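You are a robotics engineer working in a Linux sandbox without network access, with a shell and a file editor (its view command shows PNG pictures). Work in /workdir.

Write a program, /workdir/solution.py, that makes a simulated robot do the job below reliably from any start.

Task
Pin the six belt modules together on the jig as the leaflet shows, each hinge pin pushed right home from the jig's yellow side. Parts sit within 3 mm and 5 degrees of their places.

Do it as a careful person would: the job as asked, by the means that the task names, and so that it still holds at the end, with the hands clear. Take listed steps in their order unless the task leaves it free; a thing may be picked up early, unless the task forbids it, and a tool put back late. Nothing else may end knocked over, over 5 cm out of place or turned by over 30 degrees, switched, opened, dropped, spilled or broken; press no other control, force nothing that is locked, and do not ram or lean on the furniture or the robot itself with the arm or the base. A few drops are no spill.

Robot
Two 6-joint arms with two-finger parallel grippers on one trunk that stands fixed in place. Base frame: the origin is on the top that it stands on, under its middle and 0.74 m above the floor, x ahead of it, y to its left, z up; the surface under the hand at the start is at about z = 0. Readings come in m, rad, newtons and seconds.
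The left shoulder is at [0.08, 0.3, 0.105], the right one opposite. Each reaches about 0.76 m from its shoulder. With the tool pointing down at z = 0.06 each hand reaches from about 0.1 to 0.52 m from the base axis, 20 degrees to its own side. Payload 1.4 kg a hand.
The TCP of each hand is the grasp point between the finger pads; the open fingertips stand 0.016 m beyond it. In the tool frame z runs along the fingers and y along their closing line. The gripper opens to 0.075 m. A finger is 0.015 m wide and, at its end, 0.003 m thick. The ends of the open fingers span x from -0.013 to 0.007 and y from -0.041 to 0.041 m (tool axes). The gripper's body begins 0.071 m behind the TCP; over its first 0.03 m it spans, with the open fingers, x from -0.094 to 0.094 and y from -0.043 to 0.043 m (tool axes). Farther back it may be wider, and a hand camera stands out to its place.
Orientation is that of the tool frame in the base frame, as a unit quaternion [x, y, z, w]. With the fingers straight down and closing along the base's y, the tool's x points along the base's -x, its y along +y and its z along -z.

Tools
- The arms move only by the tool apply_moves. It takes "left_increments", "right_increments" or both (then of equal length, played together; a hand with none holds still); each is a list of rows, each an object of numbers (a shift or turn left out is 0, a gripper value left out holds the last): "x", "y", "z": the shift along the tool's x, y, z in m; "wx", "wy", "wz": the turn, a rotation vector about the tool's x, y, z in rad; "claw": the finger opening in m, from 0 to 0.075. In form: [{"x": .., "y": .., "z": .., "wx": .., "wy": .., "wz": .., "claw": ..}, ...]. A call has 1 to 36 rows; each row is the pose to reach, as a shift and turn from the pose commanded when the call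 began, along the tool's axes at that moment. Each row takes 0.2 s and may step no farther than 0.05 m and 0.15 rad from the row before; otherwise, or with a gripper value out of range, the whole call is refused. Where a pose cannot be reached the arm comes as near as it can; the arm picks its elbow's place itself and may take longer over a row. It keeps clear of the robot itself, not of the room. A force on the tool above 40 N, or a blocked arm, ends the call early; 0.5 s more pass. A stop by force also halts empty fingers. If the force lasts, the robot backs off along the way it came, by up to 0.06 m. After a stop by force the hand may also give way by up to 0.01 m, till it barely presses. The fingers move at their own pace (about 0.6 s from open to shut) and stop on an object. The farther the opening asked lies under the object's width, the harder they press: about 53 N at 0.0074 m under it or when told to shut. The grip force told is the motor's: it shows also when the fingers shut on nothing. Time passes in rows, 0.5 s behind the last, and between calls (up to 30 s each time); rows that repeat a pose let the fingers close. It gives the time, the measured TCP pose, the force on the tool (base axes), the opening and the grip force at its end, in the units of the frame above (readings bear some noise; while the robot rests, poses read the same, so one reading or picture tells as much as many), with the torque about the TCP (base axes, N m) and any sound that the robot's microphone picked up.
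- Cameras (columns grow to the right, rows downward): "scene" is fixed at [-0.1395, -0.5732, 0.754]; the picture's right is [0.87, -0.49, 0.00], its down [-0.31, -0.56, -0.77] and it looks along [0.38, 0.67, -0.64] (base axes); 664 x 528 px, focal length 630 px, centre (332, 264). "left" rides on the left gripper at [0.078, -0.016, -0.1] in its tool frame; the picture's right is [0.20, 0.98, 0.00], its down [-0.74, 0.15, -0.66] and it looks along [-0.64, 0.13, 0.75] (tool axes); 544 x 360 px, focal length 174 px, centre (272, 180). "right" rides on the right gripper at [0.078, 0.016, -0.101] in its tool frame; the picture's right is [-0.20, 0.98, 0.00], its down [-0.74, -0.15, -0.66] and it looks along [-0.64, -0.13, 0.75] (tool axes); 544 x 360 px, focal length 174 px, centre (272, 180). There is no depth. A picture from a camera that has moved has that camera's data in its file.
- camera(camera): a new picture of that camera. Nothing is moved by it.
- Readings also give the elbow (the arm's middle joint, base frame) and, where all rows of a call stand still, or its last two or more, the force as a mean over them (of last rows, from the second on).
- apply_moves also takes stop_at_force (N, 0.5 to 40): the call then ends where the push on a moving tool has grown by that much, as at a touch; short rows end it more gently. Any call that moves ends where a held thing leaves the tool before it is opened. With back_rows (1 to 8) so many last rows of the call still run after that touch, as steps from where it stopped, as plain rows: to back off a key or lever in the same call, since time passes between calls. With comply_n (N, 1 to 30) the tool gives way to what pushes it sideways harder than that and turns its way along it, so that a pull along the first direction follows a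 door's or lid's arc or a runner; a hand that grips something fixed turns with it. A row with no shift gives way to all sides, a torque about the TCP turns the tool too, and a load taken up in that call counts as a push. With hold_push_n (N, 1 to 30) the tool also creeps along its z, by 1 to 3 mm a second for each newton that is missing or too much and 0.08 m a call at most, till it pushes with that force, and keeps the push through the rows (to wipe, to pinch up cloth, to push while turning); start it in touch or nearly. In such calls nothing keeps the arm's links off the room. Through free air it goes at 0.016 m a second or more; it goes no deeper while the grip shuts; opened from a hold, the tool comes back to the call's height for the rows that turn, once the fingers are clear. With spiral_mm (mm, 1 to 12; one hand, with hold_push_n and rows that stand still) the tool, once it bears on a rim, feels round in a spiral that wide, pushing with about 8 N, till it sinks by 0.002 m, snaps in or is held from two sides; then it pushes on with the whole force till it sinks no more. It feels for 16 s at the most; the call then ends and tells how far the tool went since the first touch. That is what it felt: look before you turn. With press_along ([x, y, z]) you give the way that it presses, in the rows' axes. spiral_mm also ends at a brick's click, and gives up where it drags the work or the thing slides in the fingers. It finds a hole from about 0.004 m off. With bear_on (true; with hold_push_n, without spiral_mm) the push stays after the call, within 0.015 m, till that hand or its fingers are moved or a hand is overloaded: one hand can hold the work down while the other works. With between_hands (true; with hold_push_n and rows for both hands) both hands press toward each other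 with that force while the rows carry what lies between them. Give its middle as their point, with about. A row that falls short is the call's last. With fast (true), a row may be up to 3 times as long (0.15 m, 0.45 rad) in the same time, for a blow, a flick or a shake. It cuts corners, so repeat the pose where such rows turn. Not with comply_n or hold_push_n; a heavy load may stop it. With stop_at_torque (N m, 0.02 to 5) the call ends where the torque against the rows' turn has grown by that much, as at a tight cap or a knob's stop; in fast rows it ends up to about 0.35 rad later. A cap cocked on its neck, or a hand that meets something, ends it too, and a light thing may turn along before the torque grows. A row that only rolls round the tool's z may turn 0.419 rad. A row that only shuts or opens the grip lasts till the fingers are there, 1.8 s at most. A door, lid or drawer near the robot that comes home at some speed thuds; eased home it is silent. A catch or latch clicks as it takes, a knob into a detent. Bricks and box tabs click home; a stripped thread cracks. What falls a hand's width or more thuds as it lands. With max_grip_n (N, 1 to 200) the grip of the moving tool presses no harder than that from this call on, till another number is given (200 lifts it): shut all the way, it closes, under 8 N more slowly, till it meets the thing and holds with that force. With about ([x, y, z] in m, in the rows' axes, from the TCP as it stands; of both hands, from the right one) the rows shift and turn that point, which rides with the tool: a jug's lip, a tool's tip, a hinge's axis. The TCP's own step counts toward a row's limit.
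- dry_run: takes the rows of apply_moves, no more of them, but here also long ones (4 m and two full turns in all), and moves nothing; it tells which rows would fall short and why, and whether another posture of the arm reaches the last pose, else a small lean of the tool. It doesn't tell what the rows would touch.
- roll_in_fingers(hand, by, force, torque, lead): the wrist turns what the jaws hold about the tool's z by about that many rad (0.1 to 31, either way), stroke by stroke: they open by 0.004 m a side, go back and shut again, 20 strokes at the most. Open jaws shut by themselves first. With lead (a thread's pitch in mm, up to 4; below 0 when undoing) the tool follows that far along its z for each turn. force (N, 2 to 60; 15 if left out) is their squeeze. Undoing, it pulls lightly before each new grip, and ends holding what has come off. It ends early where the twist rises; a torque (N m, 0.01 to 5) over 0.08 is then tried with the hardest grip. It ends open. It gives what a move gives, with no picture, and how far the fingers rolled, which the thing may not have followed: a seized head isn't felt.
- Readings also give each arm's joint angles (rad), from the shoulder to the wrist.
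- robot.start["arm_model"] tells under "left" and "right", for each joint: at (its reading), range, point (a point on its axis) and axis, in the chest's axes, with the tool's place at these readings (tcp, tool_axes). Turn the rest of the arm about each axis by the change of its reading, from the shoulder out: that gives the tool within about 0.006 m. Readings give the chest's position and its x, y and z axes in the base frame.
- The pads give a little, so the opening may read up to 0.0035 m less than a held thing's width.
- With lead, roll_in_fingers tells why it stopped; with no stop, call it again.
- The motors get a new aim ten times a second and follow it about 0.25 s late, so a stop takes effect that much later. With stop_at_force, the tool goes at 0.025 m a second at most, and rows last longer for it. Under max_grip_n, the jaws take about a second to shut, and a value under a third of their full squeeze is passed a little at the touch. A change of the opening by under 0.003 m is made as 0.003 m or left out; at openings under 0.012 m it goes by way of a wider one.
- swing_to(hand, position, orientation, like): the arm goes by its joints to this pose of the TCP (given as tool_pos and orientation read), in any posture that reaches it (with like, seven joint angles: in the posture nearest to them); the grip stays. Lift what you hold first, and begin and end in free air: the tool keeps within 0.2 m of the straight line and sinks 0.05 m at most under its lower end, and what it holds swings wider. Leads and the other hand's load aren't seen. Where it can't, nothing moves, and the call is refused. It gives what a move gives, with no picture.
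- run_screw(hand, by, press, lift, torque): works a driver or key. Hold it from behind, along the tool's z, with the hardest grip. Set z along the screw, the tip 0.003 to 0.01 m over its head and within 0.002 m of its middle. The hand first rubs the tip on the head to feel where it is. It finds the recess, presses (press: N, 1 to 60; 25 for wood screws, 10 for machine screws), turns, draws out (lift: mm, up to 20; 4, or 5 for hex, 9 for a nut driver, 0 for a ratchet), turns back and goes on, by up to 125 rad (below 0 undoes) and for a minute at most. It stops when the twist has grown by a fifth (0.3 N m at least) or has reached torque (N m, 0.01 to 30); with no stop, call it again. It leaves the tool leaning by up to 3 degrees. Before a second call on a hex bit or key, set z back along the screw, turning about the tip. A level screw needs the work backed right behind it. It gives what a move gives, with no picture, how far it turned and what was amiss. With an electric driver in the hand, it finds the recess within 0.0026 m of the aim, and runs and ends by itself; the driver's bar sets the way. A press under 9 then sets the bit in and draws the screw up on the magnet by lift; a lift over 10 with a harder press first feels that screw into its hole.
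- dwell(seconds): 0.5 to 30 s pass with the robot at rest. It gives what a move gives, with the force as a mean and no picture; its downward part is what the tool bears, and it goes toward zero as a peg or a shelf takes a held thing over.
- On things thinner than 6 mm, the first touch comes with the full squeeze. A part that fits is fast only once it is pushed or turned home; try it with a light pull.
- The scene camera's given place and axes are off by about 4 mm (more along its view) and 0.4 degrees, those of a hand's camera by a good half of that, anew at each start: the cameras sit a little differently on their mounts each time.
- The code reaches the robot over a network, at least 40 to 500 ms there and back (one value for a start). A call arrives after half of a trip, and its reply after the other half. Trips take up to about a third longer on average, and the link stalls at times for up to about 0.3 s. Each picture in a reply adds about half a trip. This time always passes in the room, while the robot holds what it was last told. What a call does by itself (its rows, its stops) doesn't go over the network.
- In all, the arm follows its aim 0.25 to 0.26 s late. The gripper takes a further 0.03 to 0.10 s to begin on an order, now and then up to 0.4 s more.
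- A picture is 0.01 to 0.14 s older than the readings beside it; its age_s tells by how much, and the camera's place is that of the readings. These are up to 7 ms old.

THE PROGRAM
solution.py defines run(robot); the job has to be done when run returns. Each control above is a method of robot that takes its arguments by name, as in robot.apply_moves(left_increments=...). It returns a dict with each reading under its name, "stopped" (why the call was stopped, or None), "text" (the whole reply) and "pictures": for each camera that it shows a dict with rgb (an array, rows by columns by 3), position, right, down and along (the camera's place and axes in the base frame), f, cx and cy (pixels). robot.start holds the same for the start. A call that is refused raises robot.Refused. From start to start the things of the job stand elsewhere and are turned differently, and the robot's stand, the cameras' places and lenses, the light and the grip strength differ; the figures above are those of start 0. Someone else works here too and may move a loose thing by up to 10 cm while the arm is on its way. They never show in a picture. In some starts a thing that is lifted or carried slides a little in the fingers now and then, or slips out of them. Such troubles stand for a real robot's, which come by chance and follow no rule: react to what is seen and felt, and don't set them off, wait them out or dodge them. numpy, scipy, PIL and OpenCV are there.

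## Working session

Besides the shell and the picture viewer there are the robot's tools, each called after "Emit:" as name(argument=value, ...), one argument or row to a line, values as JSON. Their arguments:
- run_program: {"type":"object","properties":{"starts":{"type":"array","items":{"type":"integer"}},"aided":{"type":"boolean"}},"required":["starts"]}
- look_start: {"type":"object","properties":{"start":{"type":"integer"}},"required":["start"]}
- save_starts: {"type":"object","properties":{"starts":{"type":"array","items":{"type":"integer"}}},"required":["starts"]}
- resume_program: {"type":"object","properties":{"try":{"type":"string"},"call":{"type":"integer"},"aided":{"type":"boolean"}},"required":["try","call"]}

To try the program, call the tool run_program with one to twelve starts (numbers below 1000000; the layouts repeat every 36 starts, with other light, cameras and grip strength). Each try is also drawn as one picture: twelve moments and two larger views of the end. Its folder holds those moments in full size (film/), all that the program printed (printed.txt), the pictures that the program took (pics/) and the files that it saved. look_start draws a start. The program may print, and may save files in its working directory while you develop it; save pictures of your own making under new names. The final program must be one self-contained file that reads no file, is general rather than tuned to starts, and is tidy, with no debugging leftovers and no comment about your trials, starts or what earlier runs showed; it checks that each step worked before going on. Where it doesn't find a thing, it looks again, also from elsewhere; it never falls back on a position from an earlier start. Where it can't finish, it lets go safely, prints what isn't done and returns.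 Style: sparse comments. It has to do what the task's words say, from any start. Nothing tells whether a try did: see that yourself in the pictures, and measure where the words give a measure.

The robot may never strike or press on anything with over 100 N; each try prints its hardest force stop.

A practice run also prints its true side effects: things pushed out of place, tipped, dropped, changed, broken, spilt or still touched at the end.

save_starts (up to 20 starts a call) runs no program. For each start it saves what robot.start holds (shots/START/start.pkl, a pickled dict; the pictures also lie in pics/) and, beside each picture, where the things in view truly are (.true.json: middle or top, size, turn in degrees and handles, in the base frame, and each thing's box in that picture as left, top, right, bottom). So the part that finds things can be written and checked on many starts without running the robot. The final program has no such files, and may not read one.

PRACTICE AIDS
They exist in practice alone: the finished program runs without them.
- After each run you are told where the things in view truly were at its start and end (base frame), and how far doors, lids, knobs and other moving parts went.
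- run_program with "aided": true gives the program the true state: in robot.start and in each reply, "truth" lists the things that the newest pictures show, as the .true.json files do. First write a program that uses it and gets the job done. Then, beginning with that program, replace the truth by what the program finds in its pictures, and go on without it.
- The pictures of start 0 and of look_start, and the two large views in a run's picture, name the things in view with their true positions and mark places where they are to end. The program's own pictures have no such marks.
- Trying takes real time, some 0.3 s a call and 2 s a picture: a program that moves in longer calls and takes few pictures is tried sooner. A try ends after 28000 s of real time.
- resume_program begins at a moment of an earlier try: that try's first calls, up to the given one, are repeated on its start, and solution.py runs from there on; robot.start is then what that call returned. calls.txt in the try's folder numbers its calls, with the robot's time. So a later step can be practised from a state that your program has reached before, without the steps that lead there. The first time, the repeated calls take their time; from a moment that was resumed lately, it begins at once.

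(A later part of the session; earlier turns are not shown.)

```bash
cd /workdir && cat src/a_head.py src/b_arm.py src/c_shapes.py src/d_belief.py
```

```text
import itertools

import cv2
import numpy as np
from scipy.spatial import ConvexHull
from scipy.spatial.transform import Rotation

X, Y, Z = np.eye(3)


# ---------------------------------------------------------------- poses

def rot(vector):
    return cv2.Rodrigues(np.asarray(vector, float))[0]


def rotvec(matrix):
    return Rotation.from_matrix(matrix).as_rotvec()


def pose(p=(0, 0, 0), R=np.eye(3)):
    T = np.eye(4)
    T[:3, :3], T[:3, 3] = R, p
    return T


def inv(T):
    return pose(-T[:3, :3].T @ T[:3, 3], T[:3, :3].T)


def carry(T, points):
    points = np.asarray(points)
    return points @ T[..., :3, :3].swapaxes(-1, -2) + (T[..., None, :3, 3] if points.ndim > 1 else T[..., :3, 3])


def nudged(T, step):
    return pose(T[:3, 3] + step[:3], rot(step[3:]) @ T[:3, :3])


def gap(A, B):
    """The shift and turn, in base axes, that take pose A to pose B."""
    return np.r_[B[:3, 3] - A[:3, 3], rotvec(B[:3, :3] @ A[:3, :3].T)]


def skew(v):
    return np.array([[0, -v[2], v[1]], [v[2], 0, -v[0]], [-v[1], v[0], 0]])


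def norm(v):
    return np.linalg.norm(v, axis=-1)


def unit(v):
    return v / np.maximum(norm(v), 1e-12)[..., None]


def dot(a, b):
    return (a * b).sum(-1)


# ---------------------------------------------------------------- kinematics
# Joint values are those of the left arm; the right arm is its mirror image.

SIDE = {"left": 1, "right": -1}
LOW = np.array([-2.583, -1.536, 0.035, -1.536, 0.035, -2.059])
HIGH = np.array([3.019, 2.059, 3.054, 1.536, 3.107, 2.059])
OFFSETS = np.array([[.06, .3, 0], [.02, 0, .105], [0, 0, .264], [-.06, 0, .245], [0, 0, .074], [0, 0, .1663]])
AXES = np.array([-Z, Y, Y, Y, -X, -Z])
ZEROS = np.array([0, 0, 0, 0, np.pi / 2, 0])
TCP_OFFSET = 0.044
DOWN = np.diag([-1., 1., -1.])


def link_frames(hand, q):
    """Frames of the six links for joint values (..., 6); the last one is the tool's."""
    q = np.asarray(q) - ZEROS
    frames, T = [], np.eye(4)
    for j, (offset, axis) in enumerate(zip(OFFSETS, AXES)):
        K, angle = skew(axis), q[..., j, None, None]
        step = np.tile(pose(offset), q.shape[:-1] + (1, 1))
        step[..., :3, :3] += np.sin(angle) * K + (1 - np.cos(angle)) * (K @ K)
        T = T @ step
        frames.append(T)
    frames[-1] = T @ pose(TCP_OFFSET * X)
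    mirror = np.array([1, SIDE[hand], 1, 1])
    return np.stack(frames, -3) * np.outer(mirror, mirror)


def tool_pose(hand, q):
    return link_frames(hand, q)[..., 5, :, :]


def joints_for(hand, T):
    """Joint values for tool poses (..., 4, 4); NaN where the arm is too short."""
    mirror = np.array([1, SIDE[hand], 1, 1])
    T = T * np.outer(mirror, mirror)
    x, y, z, p = np.moveaxis(T[..., :3, :], -1, 0)
    wrist = p - OFFSETS[5, 2] * z - TCP_OFFSET * x - OFFSETS[0]
    heading = np.arctan2(wrist[..., 1], wrist[..., 0])
    out = np.stack([np.cos(heading), np.sin(heading), 0 * heading], -1)
    across = np.cross(Z, out)
    pitch = np.arctan2(dot(z, out), z[..., 2]) % (2 * np.pi)
    u = dot(wrist, out) - OFFSETS[4, 2] * np.sin(pitch) - OFFSETS[1, 0]
    v = wrist[..., 2] - OFFSETS[4, 2] * np.cos(pitch) - OFFSETS[1, 2]
    upper, fore = norm(OFFSETS[2:4])
    with np.errstate(invalid="ignore"):
        bend = np.arccos((u * u + v * v - upper ** 2 - fore ** 2) / (2 * upper * fore))
    shoulder = np.arctan2(u, v) - np.arctan2(fore * np.sin(bend), upper + fore * np.cos(bend))
    elbow = bend + np.arctan2(-OFFSETS[3, 0], OFFSETS[3, 2])
    return np.stack([-heading, shoulder, elbow, pitch - shoulder - elbow,
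                     np.arccos(np.clip(-dot(z, across), -1, 1)),
                     np.arctan2(-dot(x, across), dot(y, across))], -1)


def slack(q):
    """How far the joints are from their limits, in rad."""
    return np.nan_to_num(np.minimum(q - LOW, HIGH - q), nan=-1).min(-1)


def jacobian(hand, q):
    T = tool_pose(hand, q)
    return np.stack([gap(T, moved) for moved in tool_pose(hand, q + 1e-5 * np.eye(6))], 1) / 1e-5


# ---------------------------------------------------------------- shapes (drawn in mm)

MM = 0.001
TABLE, WHITE, BLUE, YELLOW, ORANGE, DARK, STEEL, OTHER = range(8)


def box(x0, x1, y0, y1, z0, z1):
    return np.array(list(itertools.product((x0, x1), (y0, y1), (z0, z1))), float)


def lathe(profile, y=0.0, sides=16):
    angles = (np.arange(sides) + .5) * 2 * np.pi / sides
    return np.array([(x, y + 1.006 * r * np.cos(a), 1.006 * r * np.sin(a)) for x, r in profile for a in angles])


class Solid:
    """A convex piece of one colour."""

    def __init__(self, corners, colour, outlined=True):
        self.corners, self.colour, self.edges = corners * MM, colour, []
        hull = ConvexHull(self.corners)
        self.planes = np.unique(hull.equations.round(7), axis=0)
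        self.centre = self.corners.mean(0)
        self.radius = norm(self.corners - self.centre).max()
        normals = hull.equations[:, :3]
        for i, k in itertools.product(range(len(normals) * outlined), range(3)):
            j = hull.neighbors[i, k]
            if j > i and normals[i] @ normals[j] < .9999:
                self.edges.append((*self.corners[np.delete(hull.simplices[i], k)], normals[i], normals[j]))

    def outside(self, points):
        """A lower bound of the distance; below zero inside."""
        beyond = norm(np.maximum(np.maximum(self.corners.min(0) - points, points - self.corners.max(0)), 0))
        return np.maximum((points @ self.planes[:, :3].T + self.planes[:, 3]).max(-1), np.where(beyond > 0, beyond, -1))

    def entry(self, origin, rays):
        slope = rays @ self.planes[:, :3].T
        with np.errstate(divide="ignore", invalid="ignore"):
            t = -(self.planes[:, :3] @ origin + self.planes[:, 3]) / slope
        near, far = np.where(slope < 0, t, 0).max(1), np.where(slope > 0, t, np.inf).min(1)
        return np.where(near < far - 1e-4, near, np.inf)


class Shape:
    """Solids with sample points on their edges, and coarser blocks to keep clear of."""

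    def __init__(self, solids, blocks=(), spacing=1.5 * MM):
        self.solids, self.blocks = solids, [Solid(b, OTHER, False) for b in blocks]
        self.corners = np.vstack([s.corners for s in solids])
        samples = [np.zeros((0, 13))]
        for solid in solids:
            twins = [s for s in solids if s is not solid and s.colour == solid.colour]
            rows = [np.r_[a + (b - a) * (k + .5) / n, unit(b - a), n1, n2, norm(b - a) / n]
                    for a, b, n1, n2 in solid.edges for n in [round(norm(b - a) / spacing)] for k in range(n)]
            rows = np.reshape(rows, (-1, 13))
            for twin in twins:
                rows = rows[twin.outside(rows[:, :3]) > 1e-5]
            samples.append(rows)
        self.points, self.tangents, self.faces_a, self.faces_b, lengths = np.split(np.vstack(samples), [3, 6, 9, 12], 1)
        self.lengths = lengths[:, 0]


def module_shape(colour):
    """x runs along the hinges; the origin is the middle of the slot."""
    solids, blocks = [], [box(-27.5, 27.5, -10.2, 10.2, -8, 8)]
    for turn in ([1, 1, 1], [-1, -1, 1]):
        solids += [Solid(box(11, 27.5, -10.2, 10.2, -7.9, 7.9) * turn, colour),
                   Solid(box(-11, 11, 5, 10.2, -7.9, 7.9) * turn, colour)]
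        for x in (23.3, 4.65, -14.):
            solids += [Solid(lathe([(x - 4.2, 7.6), (x + 4.2, 7.6)], 19.1) * turn, colour),
                       Solid(box(x - 4.2, x + 4.2, 10.2, 19.1, -7.45, 7.45) * turn, colour, False)]
        blocks.append(lathe([(-18.2, 7.8), (27.5, 7.8)], 19.1, 8) * turn)
    if colour == BLUE:
        blocks.append(box(-26.8, 26.8, -2.3, 2.3, 7.9, 35.9))
        solids.append(Solid(blocks[-1], colour))
    return Shape(solids, blocks)


def jig_shape():
    blocks = [box(-29.6, 29.6, -149.7, 149.7, 0, 5.1), box(-17.9, 17.9, -124.6, 124.6, 5.1, 35.2)]
    solids = [Solid(b, DARK) for b in blocks]
    solids += [Solid(box(-29.7, -17.9, -125, 125, 5.1, 5.3), YELLOW), Solid(box(-18.1, -17.9, -125, 125, 5.7, 29.5), YELLOW)]
    for y in PEGS / MM:
        peg = np.vstack([box(-10.5, 10.5, -4.5, 4.5, 35.2, 43.2), box(-8.65, 8.65, -2.7, 2.7, 49.4, 49.4)])
        solids.append(Solid(peg + y * Y, STEEL))
    return Shape(solids, blocks + [box(-10.5, 10.5, -99.5, 99.5, 35.2, 49.4)], 2 * MM)


def pin_shape():
    """x runs from the head to the tip."""
    head, shaft = [(-34, 6), (-22, 6)], [(-22, 2.58), (28, 2.58), (34, 1.2)]
    return Shape([Solid(lathe(head), ORANGE), Solid(lathe(shaft, sides=12), STEEL)],
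                 [lathe(head, sides=8), lathe(shaft, sides=8)], 1.0 * MM)


def rack_shape():
    blocks = [box(-23.5, 23.5, -104.4, 104.4, 0, 4.5), box(-23.5, -17.5, -104.4, 104.4, 4.5, 18),
              box(17.5, 23.5, -104.4, 104.4, 4.5, 18)]
    return Shape([Solid(b, DARK) for b in blocks], blocks, 2 * MM)


def leaflet_shape():
    """The printed side faces -x; the origin is the middle of its foot."""
    prism = np.array([(x, y, z) for y in (-210, 210) for x, z in ((0, 0), (193, 0), (116, 265), (108, 265))], float)
    return Shape([Solid(prism, OTHER, False)], [prism])


def finger_shape(side):
    """In the tool's axes, with the pad at y = 0."""
    cuts = [[(6, 0, 14.2), (6, 2.7, 14.2), (-5.8, 0, 13.3), (-5.8, 2.7, 13.3)],
            [(6.4, .7, -12.8), (6.4, 7.3, -12.8), (-29.6, .9, -12.8), (-29.6, 3.6, -12.8)],
            [(6.4, 3.4, -54.5), (6.4, 24.8, -54.5), (-57.5, 2.3, -54.5), (-57.5, 5, -54.5)]]
    solids = [Solid(np.array(a + b) * [1, side, 1], DARK) for a, b in zip(cuts, cuts[1:])]
    return Shape(solids + [Solid(box(-60, 8, 1, 27, -71, -54.5) * [1, side, 1], DARK, False)], spacing=2 * MM)


PEGS = (2.5 - np.arange(6)) * 38 * MM
HINGES = (PEGS[1:] + PEGS[:-1]) / 2
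BELT = (WHITE, BLUE, WHITE, WHITE, BLUE, WHITE)     # the leaflet's order, from the left
BELT_HEIGHT, BELT_HALF_WIDTH, MODULE_HALF_HEIGHT = 43.2 * MM, 27.5 * MM, 8 * MM
PIN_HALF, PIN_NECK, HEAD_MIDDLE, HEAD_RADIUS = 34 * MM, -22 * MM, -28 * MM, 6 * MM
CRADLES = np.array([(-3.4, y, 21) for y in (86, 41, 0, -45, -86)]) * MM

SHAPES = {WHITE: module_shape(WHITE), BLUE: module_shape(BLUE), ORANGE: pin_shape(), "jig": jig_shape(),
          "rack": rack_shape(), "leaflet": leaflet_shape(), "finger+": finger_shape(1), "finger-": finger_shape(-1),
          "palm": Shape([Solid(box(-94, 12, -45, 45, -92, -57), DARK, False)])}


# ---------------------------------------------------------------- what is believed to be where

class Unknown:
    """Six numbers of the belief."""

    def __init__(self, world, value, sigma):
        self.world, self.value = world, value
        self.slot = slice(len(world.cov), len(world.cov) + 6)
        world.cov = np.pad(world.cov, (0, 6))
        world.unknowns.append(self)
        self.forget(sigma)

    def forget(self, sigma):
        self.fade(0.0, sigma)

    def fade(self, kept, sigma):
        cov = self.world.cov
        cov[self.slot] *= kept
        cov[:, self.slot] *= kept
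        self.doubt(np.sqrt(1 - kept ** 2) * np.asarray(sigma))

    def doubt(self, sigma):
        self.world.cov[self.slot, self.slot] += np.diag(np.square(sigma))

    def shift(self, step):
        self.value = self.value + step


class Body(Unknown):
    """A pose on a parent (a body, an arm, or None for the table), uncertain in its own axes."""

    def __init__(self, world, kind, T, sigma, parent=None):
        super().__init__(world, T, sigma)
        self.kind, self.parent, self.present = kind, parent, kind is not None

    @property
    def shape(self):
        return SHAPES[self.kind]

    @property
    def pose(self):
        return self.value if self.parent is None else self.parent.pose @ self.value

    @property
    def place(self):
        return self.pose[:3, 3]

    def put(self, T, sigma, parent=None):
        self.value, self.parent, self.present = T, parent, True
        self.forget(sigma)

    def shift(self, step):
        self.value = self.value @ pose(step[:3], rot(step[3:]))

    def sway(self):
        """How the body moves, as a twist about the base origin, with each number of the belief."""
        H = np.zeros((6, len(self.world.cov))) if self.parent is None else self.parent.sway()
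        H[:, self.slot] += twist_at(self.place) @ np.kron(np.eye(2), self.pose[:3, :3])
        return H


def twist_at(point):
    A = np.eye(6)
    A[:3, 3:] = skew(point)
    return A


def spread(along, up, tilt, yaw):
    return np.array([along, along, up, tilt, tilt, yaw])


class World:
    def __init__(self):
        self.cov, self.unknowns, self.arms = np.zeros((0, 0)), [], []

    @property
    def bodies(self):
        return [u for u in self.unknowns if isinstance(u, Body) and u.present]

    def shift(self, step):
        for unknown in self.unknowns:
            if step[unknown.slot].any():
                unknown.shift(step[unknown.slot])

    def save(self):
        return self.cov.copy(), [dict(vars(u)) for u in self.unknowns]

    def restore(self, saved):
        self.cov = saved[0].copy()
        for unknown, state in zip(self.unknowns, saved[1]):
            vars(unknown).update(state)


def cast(bodies, origin, rays):
    """For unit rays: the distance to what is hit first, its colour and its number in bodies (-1: none)."""
    with np.errstate(divide="ignore"):
        depth = np.where(rays[:, 2] < 0, (-MM - origin[2]) / rays[:, 2], 9.0)
    colour, owner = np.where(rays[:, 2] < 0, TABLE, OTHER), np.full(len(rays), -1)
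    for number, body in enumerate(bodies):
        T = inv(body.pose)
        start, local = carry(T, origin), rays @ T[:3, :3].T
        for solid in body.shape.solids:
            toward = solid.centre - start
            near = np.flatnonzero((local @ toward) ** 2 > toward @ toward - solid.radius ** 2)
            if len(near):
                entry = solid.entry(start, local[near])
                first = entry < depth[near]
                depth[near[first]], colour[near[first]], owner[near[first]] = entry[first], solid.colour, number
    return depth, colour, owner
```

```bash
cd /workdir && cat src/e_view.py src/f_motion.py
```

```text
# ---------------------------------------------------------------- pictures

def ramp(value, zero, one):
    return np.clip((value - zero) / (one - zero), 0, 1)


def table_colour(images):
    pixels = np.vstack([image.reshape(-1, 3)[::7] for image in images]) + 4.0
    red, blue = np.log(pixels[:, 1] / pixels[:, 0]), np.log(pixels[:, 1] / pixels[:, 2])
    green = (pixels[:, 1] > 45) & (red > .05) & (blue > 0) & (red + blue > .25) & (red + blue < 1.2)
    return np.median(pixels[green], 0) - 4 if green.sum() > 500 else np.array([102., 123., 105.])


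def colour_maps(rgb, table):
    """How well each pixel suits each colour, judged against the table's green."""
    logs = np.log((cv2.GaussianBlur(rgb.astype(np.float32), (0, 0), .6) + 8) / np.float32(table + 8))
    a, b, light = logs[..., 0] - logs[..., 1], logs[..., 2] - logs[..., 1], logs.mean(-1)
    blue, orange = ramp(b - a, .2, .45), ramp(a, .42, .6) * ramp(b, .15, 0)
    yellow = ramp(b, -.12, -.35) * (1 - orange) * ramp(a, .1, .2)
    plain = np.clip(1 - blue - orange - yellow, 0, 1)
    green = plain * ramp(a + b, .21, .11) * ramp(light, -1.2, -.7) * ramp(light, .65, .45)
    grey = plain - green
    return np.stack([green, grey * ramp(light, -.9, .1), blue, yellow, orange, grey * ramp(light, .1, -.4),
                     grey + .4 * green, np.full_like(a, .5)])


class View:
    """A picture with the camera that took it and how the arms stood."""

    def __init__(self, world, camera, picture, table):
        self.world, self.camera, self.rgb = world, camera, picture["rgb"]
        self.focal, self.centre = picture["f"], np.array([picture["cx"], picture["cy"]]) - .5
        self.size = np.array(self.rgb.shape[1::-1])
        self.postures = [(arm.read, arm.width) for arm in world.arms]
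        self.maps = colour_maps(self.rgb, table)
        root = np.sqrt(self.rgb.astype(np.float32) / 255)
        light = root @ np.float32([.3, .59, .11])
        self.tones = np.dstack([light, root[..., 0] - light, root[..., 2] - light])
        self.blurred = {}
        self.open = self.unhidden()

    def recall(self):
        for arm, posture in zip(self.world.arms, self.postures):
            arm.assume(*posture)

    def pixels(self, seen):
        return seen[..., :2] / np.maximum(seen[..., 2:], .005) * self.focal + self.centre

    def project(self, points):
        return self.pixels(carry(inv(self.camera.pose), points))

    def rays(self, uv):
        return unit(np.c_[(uv - self.centre) / self.focal, np.ones(len(uv))]) @ self.camera.pose[:3, :3].T

    def ground(self, uv, height):
        """Where a pixel's ray meets a level plane."""
        ray, origin = self.rays(np.array([uv]))[0], self.camera.place
        return origin + ray * (height - origin[2]) / min(ray[2], -.02)

    def inside(self, uv, border=0):
        return ((uv >= border) & (uv <= self.size - 1 - border)).all(-1)

    def at(self, image, uv, *layer):
        u, v = np.moveaxis(np.clip(uv + .5, 0, self.size - 1).astype(np.int32), -1, 0)
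        return image[(*layer, v, u)]

    def soft(self, blur):
        if blur not in self.blurred:
            self.blurred[blur] = np.stack([cv2.GaussianBlur(m, (0, 0), blur) for m in self.maps]) if blur else self.maps
        return self.blurred[blur]

    def outline(self, body):
        mask = np.zeros(self.rgb.shape[:2], np.uint8)
        T = inv(self.camera.pose) @ body.pose
        for solid in body.shape.solids:
            seen = carry(T, solid.corners)
            if seen[:, 2].max() > .01:
                cv2.fillConvexPoly(mask, cv2.convexHull(self.pixels(seen).round().astype(np.int32)), 1)
        return mask

    def unhidden(self):
        """Where no arm but the camera's own gripper may stand in the way."""
        mask = np.ones(self.rgb.shape[:2], np.uint8)
        balls = [TRUNK] + [arm.balls(arm.q)[:LINK_BALLS if arm is self.camera.parent else None] for arm in self.world.arms]
        for *place, radius in np.vstack(balls):
            seen = carry(inv(self.camera.pose), place)
            if seen[2] > 1.2 * radius:
                rim = cv2.convexHull(self.pixels(seen + radius * BALL).round().astype(np.int32))
                cv2.fillConvexPoly(mask, rim, 0)
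        return mask > 0

    def beyond_gripper(self, group=()):
        """The open part of the picture, less the own gripper and its load unless these are looked at."""
        arm, mask = self.camera.parent, self.open
        if arm is not None and not any(body.parent is arm for body in group):
            for body in self.world.bodies:
                if body.parent is arm:
                    mask = mask & (cv2.dilate(self.outline(body), np.ones((3, 3))) == 0)
        return mask

    def blobs(self, colour, height, least):
        """Patches of a colour as (place, area, share of table around), reckoned on a level plane."""
        free = self.beyond_gripper()
        strong = self.maps[colour] > (.75 if colour == WHITE else .5)
        mask = cv2.morphologyEx((strong & free).astype(np.uint8), cv2.MORPH_CLOSE, np.ones((3, 3)))
        _, _, stats, middles = cv2.connectedComponentsWithStats(mask)
        found = []
        for pixels, uv in zip(stats[1:, 4], middles[1:]):
            if pixels >= 4:
                place, right, down = (self.ground(uv + step, height) for step in ([0, 0], [1, 0], [0, 1]))
                area = pixels * norm(np.cross(right - place, down - place))
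                if area > least and -.1 < place[0] < .75 and abs(place[1]) < .9:
                    ring = self.project(place * [1, 1, 0] + .05 * RING)
                    ring = ring[self.inside(ring) & self.at(free, ring)]
                    found.append((place, area, self.at(self.maps[TABLE], ring).sum() / max(len(ring), 1)))
        return found


RING = np.array([(np.cos(a), np.sin(a), 0) for a in np.arange(24) * np.pi / 12])
BALL = unit(np.array([p for p in itertools.product((-1, 0, 1), repeat=3) if any(p)], float))


class Fit:
    """Brings the belief about a group of bodies into line with one picture."""

    def __init__(self, view, group):
        self.view, self.group, self.world = view, group, view.world
        self.others = [body for body in self.world.bodies if body not in group]
        self.open = view.beyond_gripper(group)
        self.step = np.zeros(len(self.world.cov))
        self.rng = np.random.default_rng(0)

    def move(self, step):
        self.world.shift(step)
        self.step += step

    def patches(self, count):
        """Points on the group and just around it, with the colours that they should show."""
        view, origin = self.view, self.view.camera.place
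        shape = np.max([view.outline(body) for body in self.group], 0)
        rim = int(np.clip(np.sqrt(shape.sum()) / 7, 2, 12))
        v, u = np.nonzero(cv2.dilate(shape, cv2.getStructuringElement(cv2.MORPH_ELLIPSE, (2 * rim + 1,) * 2)))
        rays = view.rays(np.c_[u, v][self.rng.permutation(len(u))[:count]])
        depth, colour, owner = cast(self.group, origin, rays)
        own = owner >= 0
        if own.sum() < 8:
            return None
        nearest = (rays @ rays[own].T).argmax(1)
        depth = np.where(own, depth, np.minimum(depth, depth[own][nearest]))
        behind, backdrop, _ = cast(self.others, origin, rays)
        keep = (behind > depth - MM) & (own | (backdrop != OTHER))
        colour = np.where(own, colour, backdrop)[keep]
        kinds = colour + 8 * own[keep]
        weight = np.bincount(kinds)[kinds] ** -.5
        return (origin + rays * depth[:, None])[keep], colour, weight / max(weight.sum(), 1e-9), own[keep]

    def agreement(self, uv, colour, weight, blur):
        seen = weight * (self.view.inside(uv) & self.view.at(self.open, uv))
        return (dot(seen, self.view.at(self.view.soft(blur), uv, colour)) + .35 * (1 - seen.sum(-1))), seen.sum(-1)

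    def search(self, tries):
        """Cross-entropy search on the colours, within the present doubt."""
        view = self.view
        H = self.group[0].sway() - view.camera.sway()
        values, vectors = np.linalg.eigh(H @ self.world.cov @ H.T)
        vectors, roots = vectors[:, values > 1e-12], np.sqrt(values[values > 1e-12])
        to_state = self.world.cov @ H.T @ vectors / roots
        where, scatter = np.zeros(len(roots)), 1.3 * np.eye(len(roots))
        for _ in range(3):
            found = self.patches(600)
            if found is None or not len(found[0]):
                return
            points, colour, weight, _ = found
            T, twists = inv(view.camera.pose), (vectors * roots).T
            flow = np.float32((twists[:, None, :3] + np.cross(twists[:, None, 3:], points)) @ T[:3, :3].T)
            seen, best = np.float32(carry(T, points)), np.zeros(len(roots))
            for _ in range(4):
                steps = best + self.rng.normal(size=(tries, len(roots))) @ scatter.T
                steps[0] = best
                uv = view.pixels(seen + np.tensordot(np.float32(steps), flow, 1))
                reach = np.median(norm(uv - uv[0]))
                if reach < .8:
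                    break
                score = self.agreement(uv, colour, weight, int(2 ** np.clip(np.log2(reach / 4) // 1, -1, 3)))[0]
                elite = steps[np.argsort(.002 * dot(steps + where, steps + where) - score)[:tries // 14]]
                best = elite[:len(elite) // 2].mean(0)
                scatter = np.linalg.cholesky(.8 * np.atleast_2d(np.cov(elite.T)) + .2 * scatter @ scatter.T)
                tries = min(tries, 250)
            self.move(to_state @ best)
            where += best
            if reach < .8:
                return

    def edges(self):
        """Per body, the edge samples in sight and the colours on their two sides."""
        view, origin, found = self.view, self.view.camera.place, []
        for body in self.group:
            shape, T = body.shape, body.pose
            sight = shape.points - carry(inv(T), origin)
            a, b = dot(shape.faces_a, sight) < 0, dot(shape.faces_b, sight) < 0
            ahead = (carry(T, shape.points) - origin) @ view.camera.pose[:3, 2] > .02
            index = np.flatnonzero(ahead & ((a != b) | (a & b & (dot(shape.faces_a, shape.faces_b) < .85))))
            uv = self.lay(body, index)[1]
            index = index[view.inside(uv, 4) & view.at(self.open, uv)]
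            points, uv, normal, length = self.lay(body, index)
            rays = view.rays(np.vstack([uv, uv - 1.3 * normal, uv + 1.3 * normal]))
            depth, colour, owner = (x.reshape(3, -1) for x in cast(self.group + self.others, origin, rays))
            distance = norm(points - origin)
            crowded = ((owner[1:] >= len(self.group)) & (depth[1:] < distance - 3 * MM)).any(0)
            keep = (depth[0] > distance - .8 * MM) & ~crowded
            found.append((body, index[keep], colour[1:, keep], np.minimum(length[keep], 3)))
        return found

    def lay(self, body, index):
        shape, T = body.shape, body.pose
        points = carry(T, shape.points[index])
        uv = self.view.project(points)
        along = (self.view.project(points + 1e-4 * shape.tangents[index] @ T[:3, :3].T) - uv) / 1e-4
        return points, uv, unit(along)[:, ::-1] * [1, -1], norm(along) * shape.lengths[index]

    def trace(self, uv, normal, colours, reach):
        """The likeliest edge on each normal, and the trust in it."""
        view, offsets = self.view, np.arange(-reach - 1, reach + 1.01, .5)
        line, profile = uv[:, None] + offsets[:, None] * normal[:, None], 0
        for side in (-.8, 0, .8):
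            spots = np.float32(line + side * normal[:, None, ::-1] * [-1, 1])
            profile += cv2.remap(view.tones, spots[..., 0], spots[..., 1], cv2.INTER_LINEAR, borderMode=cv2.BORDER_REPLICATE) / 3
        slope, offsets = norm(profile[:, 3:] - profile[:, :-3]), offsets[1:-2] + .25
        before, here, after = slope[:, :-2], slope[:, 1:-1], slope[:, 2:]
        offsets = offsets[1:-1] + .25 * np.clip((before - after) / np.minimum(before - 2 * here + after, -1e-6), -1, 1)
        suits = 1
        for colour, side in zip(colours, (-1.6, 1.6)):
            spots = uv[:, None] + (offsets + side)[..., None] * normal[:, None]
            suits = suits * (.2 + .8 * view.at(view.maps, spots, colour[:, None]))
        trust = ((here >= before) & (here > after)) * ramp(here, .02, .08) * np.sqrt(suits)
        pick = np.arange(len(uv)), (trust * np.exp(-.5 * (offsets / (.6 * reach)) ** 2)).argmax(1)
        return uv + offsets[pick][:, None] * normal, trust[pick]

    def refine(self, reaches):
        """Iterated Kalman update on the edges; gives the share of them that were found."""
        view, cov = self.view, self.world.cov
        for k, reach in enumerate(reaches):
            if k in (0, len(reaches) - 2):
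                edges = [edge for edge in self.edges() if len(edge[1])]
            marks = []
            for body, index, colours, length in edges:
                _, uv, normal, _ = self.lay(body, index)
                target, trust = self.trace(uv, normal, colours, reach)
                border = np.where(colours[0] != colours[1], 1, .5 if reach < 3 else .1)
                marks.append((body, index, target, normal, trust, length * border))
            for _ in range(2):
                A, b, self.found = np.zeros_like(cov), np.zeros(len(cov)), {}
                T, own = view.camera.pose, view.camera.sway()
                for body, index, target, normal, trust, length in marks:
                    points = carry(body.pose, body.shape.points[index])
                    seen = carry(inv(T), points)
                    miss = dot(target - view.pixels(seen), normal)
                    pull = np.c_[normal, -dot(normal, seen[:, :2]) / seen[:, 2]] * view.focal / seen[:, 2:] @ T[:3, :3].T
                    J, H = np.c_[pull, np.cross(points, pull)], body.sway() - own
                    weight = length * trust / (1 + (miss / (.33 * reach)) ** 2) / EDGE_NOISE ** 2
                    A += H.T @ (J.T * weight @ J) @ H
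                    b += H.T @ (J.T @ (weight * miss))
                    self.found[body] = np.array([dot(length, np.minimum(2 * trust, 1) * (abs(miss) < .8)), length.sum()])
                gain = np.linalg.solve(np.eye(len(cov)) + cov @ A, cov)
                self.move(gain @ (b + A @ self.step) - self.step)
        self.world.cov = (gain + gain.T) / 2
        hits, self.length = sum(self.found.values(), np.zeros(2))
        return hits / max(self.length, 30)

    def run(self, tries=250):
        """Fits, and gives a score from 0 to 1."""
        if tries:
            self.search(tries)
        self.edge_score = self.refine((4, 3, 2, 1.5))
        found, self.colour_score, self.seen = self.patches(1200), 0.0, 0.0
        if found is not None and len(found[0]):
            points, colour, weight, own = found
            uv = self.view.project(points)
            scores = []
            for part in (own, ~own):
                seen = weight * part * self.view.at(self.open, uv)
                scores.append((dot(seen, self.view.at(self.view.maps, uv, colour)) + 1e-4) / (seen.sum() + 2e-4))
            self.colour_score = min(scores[0], np.mean(scores))
        return np.sqrt(self.edge_score * self.colour_score)


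EDGE_NOISE = 2.0    # px, for one px of edge; generous, since neighbours err alike


# ---------------------------------------------------------------- the arms

def chain(a, b, radius, count):
    return np.c_[np.linspace(a, b, count), np.full(count, radius)] * MM


def skin(shape, spacing):
    """Points on the edges of a shape's solids."""
    points = np.vstack([np.linspace(a, b, int(norm(b - a) / spacing) + 2)
                        for solid in shape for a, b, _, _ in Solid(solid.corners / MM, OTHER).edges])
    return points[np.unique((points / (.4 * spacing)).round(), axis=0, return_index=True)[1]]


# Balls (x, y, z, radius) that fill each link, in its own frame; the gripper's are in the tool's.
LINKS = [np.vstack([chain((0, 0, 20), (0, 0, 62), 39, 3), chain((20, -14, 105), (20, 14, 105), 38, 2)]),
         chain((0, 0, 40), (0, 0, 240), 34, 8),
         np.vstack([chain((0, 0, 0), (-50, 0, 40), 50, 3), chain((-60, 0, 75), (-60, 0, 215), 33, 6)]),
         np.vstack([chain((0, -10, 0), (0, 10, 0), 36, 2), chain((-25, 0, 40), (-55, 0, 74), 35, 2)]),
         chain((0, 0, 0), (0, 0, 50), 35, 3),
         np.vstack([chain((x, -38, -76), (x, 38, -76), 19, 5) for x in (-78, -55, -30, -7)]
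                   + [chain((-10, 0, -115), (60, -16, -120), 12, 5), chain((87, -16, -111), (87, -16, -111), 23, 1)])]
LINK_BALLS = sum(map(len, LINKS[:3]))
POST_BALLS, TURRET_BALLS = len(LINKS[0]) + len(LINKS[1]), len(LINKS[0])
TRUNK = np.vstack([chain((0, 0, 10), (0, 0, 20), 58, 2), chain((0, 0, 60), (-8, 0, 90), 40, 2),
                   chain((-14, 0, 110), (-155, 0, 560), 28, 14)])
FINGER_SKIN = skin(SHAPES["finger+"].solids, 7 * MM)
LOAD_SKIN = {kind: skin(SHAPES[kind].blocks, 12 * MM) for kind in (WHITE, BLUE, ORANGE)}
MOUNT = pose([.078, -.016, -.101], Rotation.from_matrix(
    [[.2035, -.7386, -.6427], [.9791, .1535, .1337], [0, -.6564, .7544]]).as_matrix())

OPEN = 0.075
STIFFNESS = np.array([80, 80, 80, 10, 10, 10])                  # N m / rad
FRICTION = np.array([.003, .0055, .005, .004, .003, .004])       # rad by which a moving joint trails
BIAS = np.array([.02, .02, .02, .04, .04, .04])                 # how far the joints truly stand from their readings
PLAY = np.array([.003, .004, .004, .006, .006, .006])           # the part of that which changes with posture
SHIVER = [np.array([.6, 1, -1, 1, .8, .8]) * a * (-1) ** k for k, a in enumerate(np.linspace(.023, .005, 11))]


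class Trouble(Exception):
    """A step did not work out."""


class Arm:
    def __init__(self, world, robot, hand):
        self.world, self.robot, self.hand, self.side = world, robot, hand, SIDE[hand]
        self.bias, self.play = Unknown(world, np.zeros(6), BIAS), Unknown(world, np.zeros(6), PLAY)
        mount = np.diag([1, self.side, 1, 1]) @ MOUNT @ np.diag([self.side, 1, 1, 1])
        self.camera = Body(world, None, mount, spread(2 * MM, 2 * MM, .003, .003), self)
        self.fingers = [Body(world, kind, pose(), np.zeros(6), self) for kind in ("finger+", "finger-")]
        self.gripper = self.fingers + [Body(world, "palm", pose(), np.zeros(6), self)]
        self.links = [balls * [1, self.side, 1, 1] for balls in LINKS]
        self.read, self.cached = np.zeros(6), (None, None)
        self.note(robot.start)
        self.command = tool_pose(hand, self.read)
        world.arms.append(self)

    def note(self, reply):
        read = np.delete(np.array(reply[self.hand + "_joint angles"], float), 2)
        miss = reply[self.hand + "_tool_pos"] - tool_pose(self.hand, read)[:3, 3]
        J = jacobian(self.hand, read)[:3]
        self.latest = read + J.T @ np.linalg.solve(J @ J.T + .002 * np.eye(3), miss), reply[self.hand + "_width"]
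        self.assume(*self.latest)

    def assume(self, read, width):
        kept = np.exp(-norm(read - self.read))
        self.play.value = kept * self.play.value
        self.play.fade(kept, PLAY)
        self.read, self.width = read, width
        for finger, side in zip(self.fingers, (1, -1)):
            finger.value = pose(side * width / 2 * Y)

    @property
    def q(self):
        return self.read + self.bias.value + self.play.value

    @property
    def pose(self):
        key = self.q.tobytes()
        if key != self.cached[0]:
            self.cached = key, tool_pose(self.hand, self.q)
        return self.cached[1]

    @property
    def load(self):
        return next((b for b in self.world.bodies if b.parent is self and b not in self.gripper), None)

    def sway(self):
        H = np.zeros((6, len(self.world.cov)))
        H[:, self.bias.slot] = H[:, self.play.slot] = twist_at(self.pose[:3, 3]) @ jacobian(self.hand, self.q)
        return H

    def balls(self, q):
        frames = link_frames(self.hand, q)
        places = np.concatenate([carry(frames[..., k, :, :], balls[:, :3]) for k, balls in enumerate(self.links)], -2)
        radii = np.broadcast_to(np.vstack(self.links)[:, 3:], places.shape[:-1] + (1,))
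        return np.concatenate([places, radii], -1)

    # -- room to move

    def room(self, qs, width, load=None, ignore=(), floor=0.0, alone=False):
        """Per posture, the clearance of the bulky parts and that of the fingers and the load (kind, pose in the hand)."""
        balls, tools = self.balls(qs), tool_pose(self.hand, qs)
        moving, own = balls[:, TURRET_BALLS:], balls[:, :POST_BALLS]
        fine = [(FINGER_SKIN + width / 2 * Y) * [1, side, 1] for side in (1, -1)]
        if load:
            fine.append(carry(load[1], LOAD_SKIN[load[0]]))
        fine = carry(tools, np.vstack(fine))
        things = [(b.shape, b.pose) for b in self.world.bodies if not isinstance(b.parent, Arm) and b not in ignore]
        bulky = (nearness(things, moving[..., :3], .08) - moving[..., 3]).min(1)
        slim = np.minimum(nearness(things, fine, .03), fine[..., 2] - floor).min(1)
        other = next(arm for arm in self.world.arms if arm is not self)
        fixed = np.vstack([TRUNK, other.balls(PARKED if alone else other.q)])[None]
        tips = np.concatenate([fine[:, ::5], np.full(fine[:, ::5].shape[:2] + (1,), .002)], -1)
        for a, b in ((moving, fixed), (balls[:, LINK_BALLS + 2:], own), (tips, fixed), (tips, own)):
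            bulky = np.minimum(bulky, apart(a, b))
        return bulky, slim

    def route(self, goal, width):
        """Joint waypoints to the goal that keep clear of everything known."""
        start, load = self.q, self.load and (self.load.kind, self.load.value)
        wanted = np.minimum([[.012], [.018]], np.min(self.room(np.array([start, goal]), width, load, floor=.03), 1, keepdims=True) - MM)

        def clear(a, b):
            qs = np.linspace(a, b, int(abs(b - a).max() / .035) + 2)
            return all((self.room(part, width, load, floor=.03) >= wanted).all() for part in (qs[::5], qs))

        if clear(start, goal):
            return [goal]
        rng = np.random.default_rng(0)
        for size in np.linspace(.05, 1, 300):
            vias = [start + (goal - start) * share + size * np.array([.5, .6, .5, .4, .2, .6]) * rng.normal(size=6) - [0, .6 * size, 0, 0, 0, 0]
                    for share in np.sort(rng.random(rng.integers(1, 3)))]
            path = [start, *np.clip(vias, LOW + [.1, .1, .45, .1, .3, .1], HIGH - .1), goal]
            if all(map(clear, path, path[1:])):
                return path[1:]
        raise Trouble(f"the {self.hand} arm finds no free way")

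    # -- moving

    def send(self, qs, claw=None, **options):
        """Plays true joint postures, one a row."""
        poses = list(tool_pose(self.hand, np.array(qs) - (self.q - self.read)))
        while poses:
            rows, origin = [], inv(self.command)
            while poses and len(rows) < 36 and (not rows or norm(gap(self.command, poses[0])[3:]) < 2.6):
                last = poses.pop(0)
                step = np.r_[(origin @ last)[:3, 3], rotvec((origin @ last)[:3, :3])]
                rows.append(dict(zip(("x", "y", "z", "wx", "wy", "wz"), map(float, step))))
            if claw is not None:
                rows[0]["claw"] = float(claw)
            reply = self.robot.apply_moves(**{self.hand + "_increments": rows}, **options)
            for arm in self.world.arms:
                arm.note(reply)
            self.command = last
            if reply["stopped"] or any("out of reach" in key for key in reply):
                self.command = tool_pose(self.hand, self.read)
                raise Trouble(f"the {self.hand} arm was stopped: {reply['stopped'] or 'out of reach'}")

    def paced(self, path, speed):
        """Rows along joint waypoints that begin at the commanded posture and ease in and out."""
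        rows, start = [], self.aimed
        for a, b in zip([start, *path], path):
            poses = tool_pose(self.hand, np.linspace(a, b, 9))
            steps = np.array([gap(A, B) for A, B in zip(poses, poses[1:])])
            count = int(8 * max(norm(steps[:, :3]).max() / (.2 * speed), norm(steps[:, 3:]).max() / .1)) + 1
            if count > 3:
                shares = np.cumsum(np.r_[.3, .6, np.ones(count - 1), .6, .3])
            else:
                shares = np.arange(1., count + 1)
            rows += [a + (b - a) * share / shares[-1] for share in shares]
        return rows

    def go(self, path, speed=.15, claw=None, settle=False):
        """Follows joint waypoints. To settle is to shake off the joints' friction at the end."""
        rows = self.paced(path, speed)
        moves = np.diff([self.q, *rows], axis=0)
        rows = list(rows + FRICTION * np.tanh(moves / .002))
        rows += [path[-1] + shiver for shiver in SHIVER] + [path[-1]] if settle else rows[-1:]
        self.send(rows, claw)
        if settle:
            self.command = nudged(self.command, .35 * gap(self.command, tool_pose(self.hand, self.read)))

    @property
    def aimed(self):
        return joints_for(self.hand, self.command) + self.q - self.read

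    def inch(self, T):
        """A short move in which each joint's command leads it by what friction was seen to take."""
        start, goal = self.aimed, self.posture(T)
        way = np.sign(goal - self.q)
        end = np.where(abs(goal - self.q) < .001, start, goal + way * np.clip((start - self.q) * way, .9 * FRICTION, 4 * FRICTION))
        self.send([end, end])

    def trim(self, T, tolerance, tries=4):
        """Corrects until the tool is near enough, and gives the miss that is left."""
        for _ in range(tries):
            if (abs(gap(self.pose, T)[:3]) > tolerance).any():
                self.inch(T)
        return gap(self.pose, T)[:3]

    def grip(self, opening):
        self.send([self.q if opening else self.aimed] * 4, opening)

    def press(self, T, force):
        """Leans on something at this pose: the joints are sent as far beyond it as the force will bend them."""
        q = self.posture(T)
        bend = jacobian(self.hand, q)[:3].T @ force / STIFFNESS
        rise = np.linspace(0, 1, int(norm(force) / 1.5) + 3)[1:]
        self.send([q + share * bend for share in (*rise, 1, *rise[::-1], 0)])
        self.play.doubt(PLAY)

    def posture(self, T):
        q = joints_for(self.hand, T)
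        if slack(q - (self.q - self.read)) < 0:
            raise Trouble(f"the {self.hand} arm cannot reach that far")
        return q

    def travel(self, T, claw=None, settle=False):
        self.go(self.route(self.posture(T), max(self.width, claw or 0)), claw=claw, settle=settle)

    def slide(self, *poses, speed=.06, claw=None, settle=False):
        """Goes to poses near at hand on straight lines."""
        rows = []
        for A, B in zip((self.pose,) + poses, poses):
            count = int(norm(gap(A, B)[:3]) / .03) + 1
            rows += [self.posture(nudged(A, gap(A, B) * (k + 1) / count)) for k in range(count)]
        self.go(rows, speed, claw, settle)


def nearness(things, points, far, table=True):
    """Distance of points from the table and from things (shape, pose), exact up to far."""
    distance = points[..., 2].copy() if table else np.full(points.shape[:-1], far)
    for shape, T in things:
        local = carry(inv(T), points)
        near = ((local > shape.corners.min(0) - far) & (local < shape.corners.max(0) + far)).all(-1)
        if near.any():
            distance[near] = np.min([distance[near]] + [block.outside(local[near]) for block in shape.blocks], 0)
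    return distance


def apart(a, b):
    """The least gap between two sets of balls, per posture."""
    square = dot(a[..., :3], a[..., :3])[..., None] + dot(b[..., :3], b[..., :3])[:, None] - 2 * a[..., :3] @ b[..., :3].swapaxes(1, 2)
    return (np.sqrt(np.maximum(square, 0)) - a[..., 3:] - b[:, None, :, 3]).min((1, 2))
```

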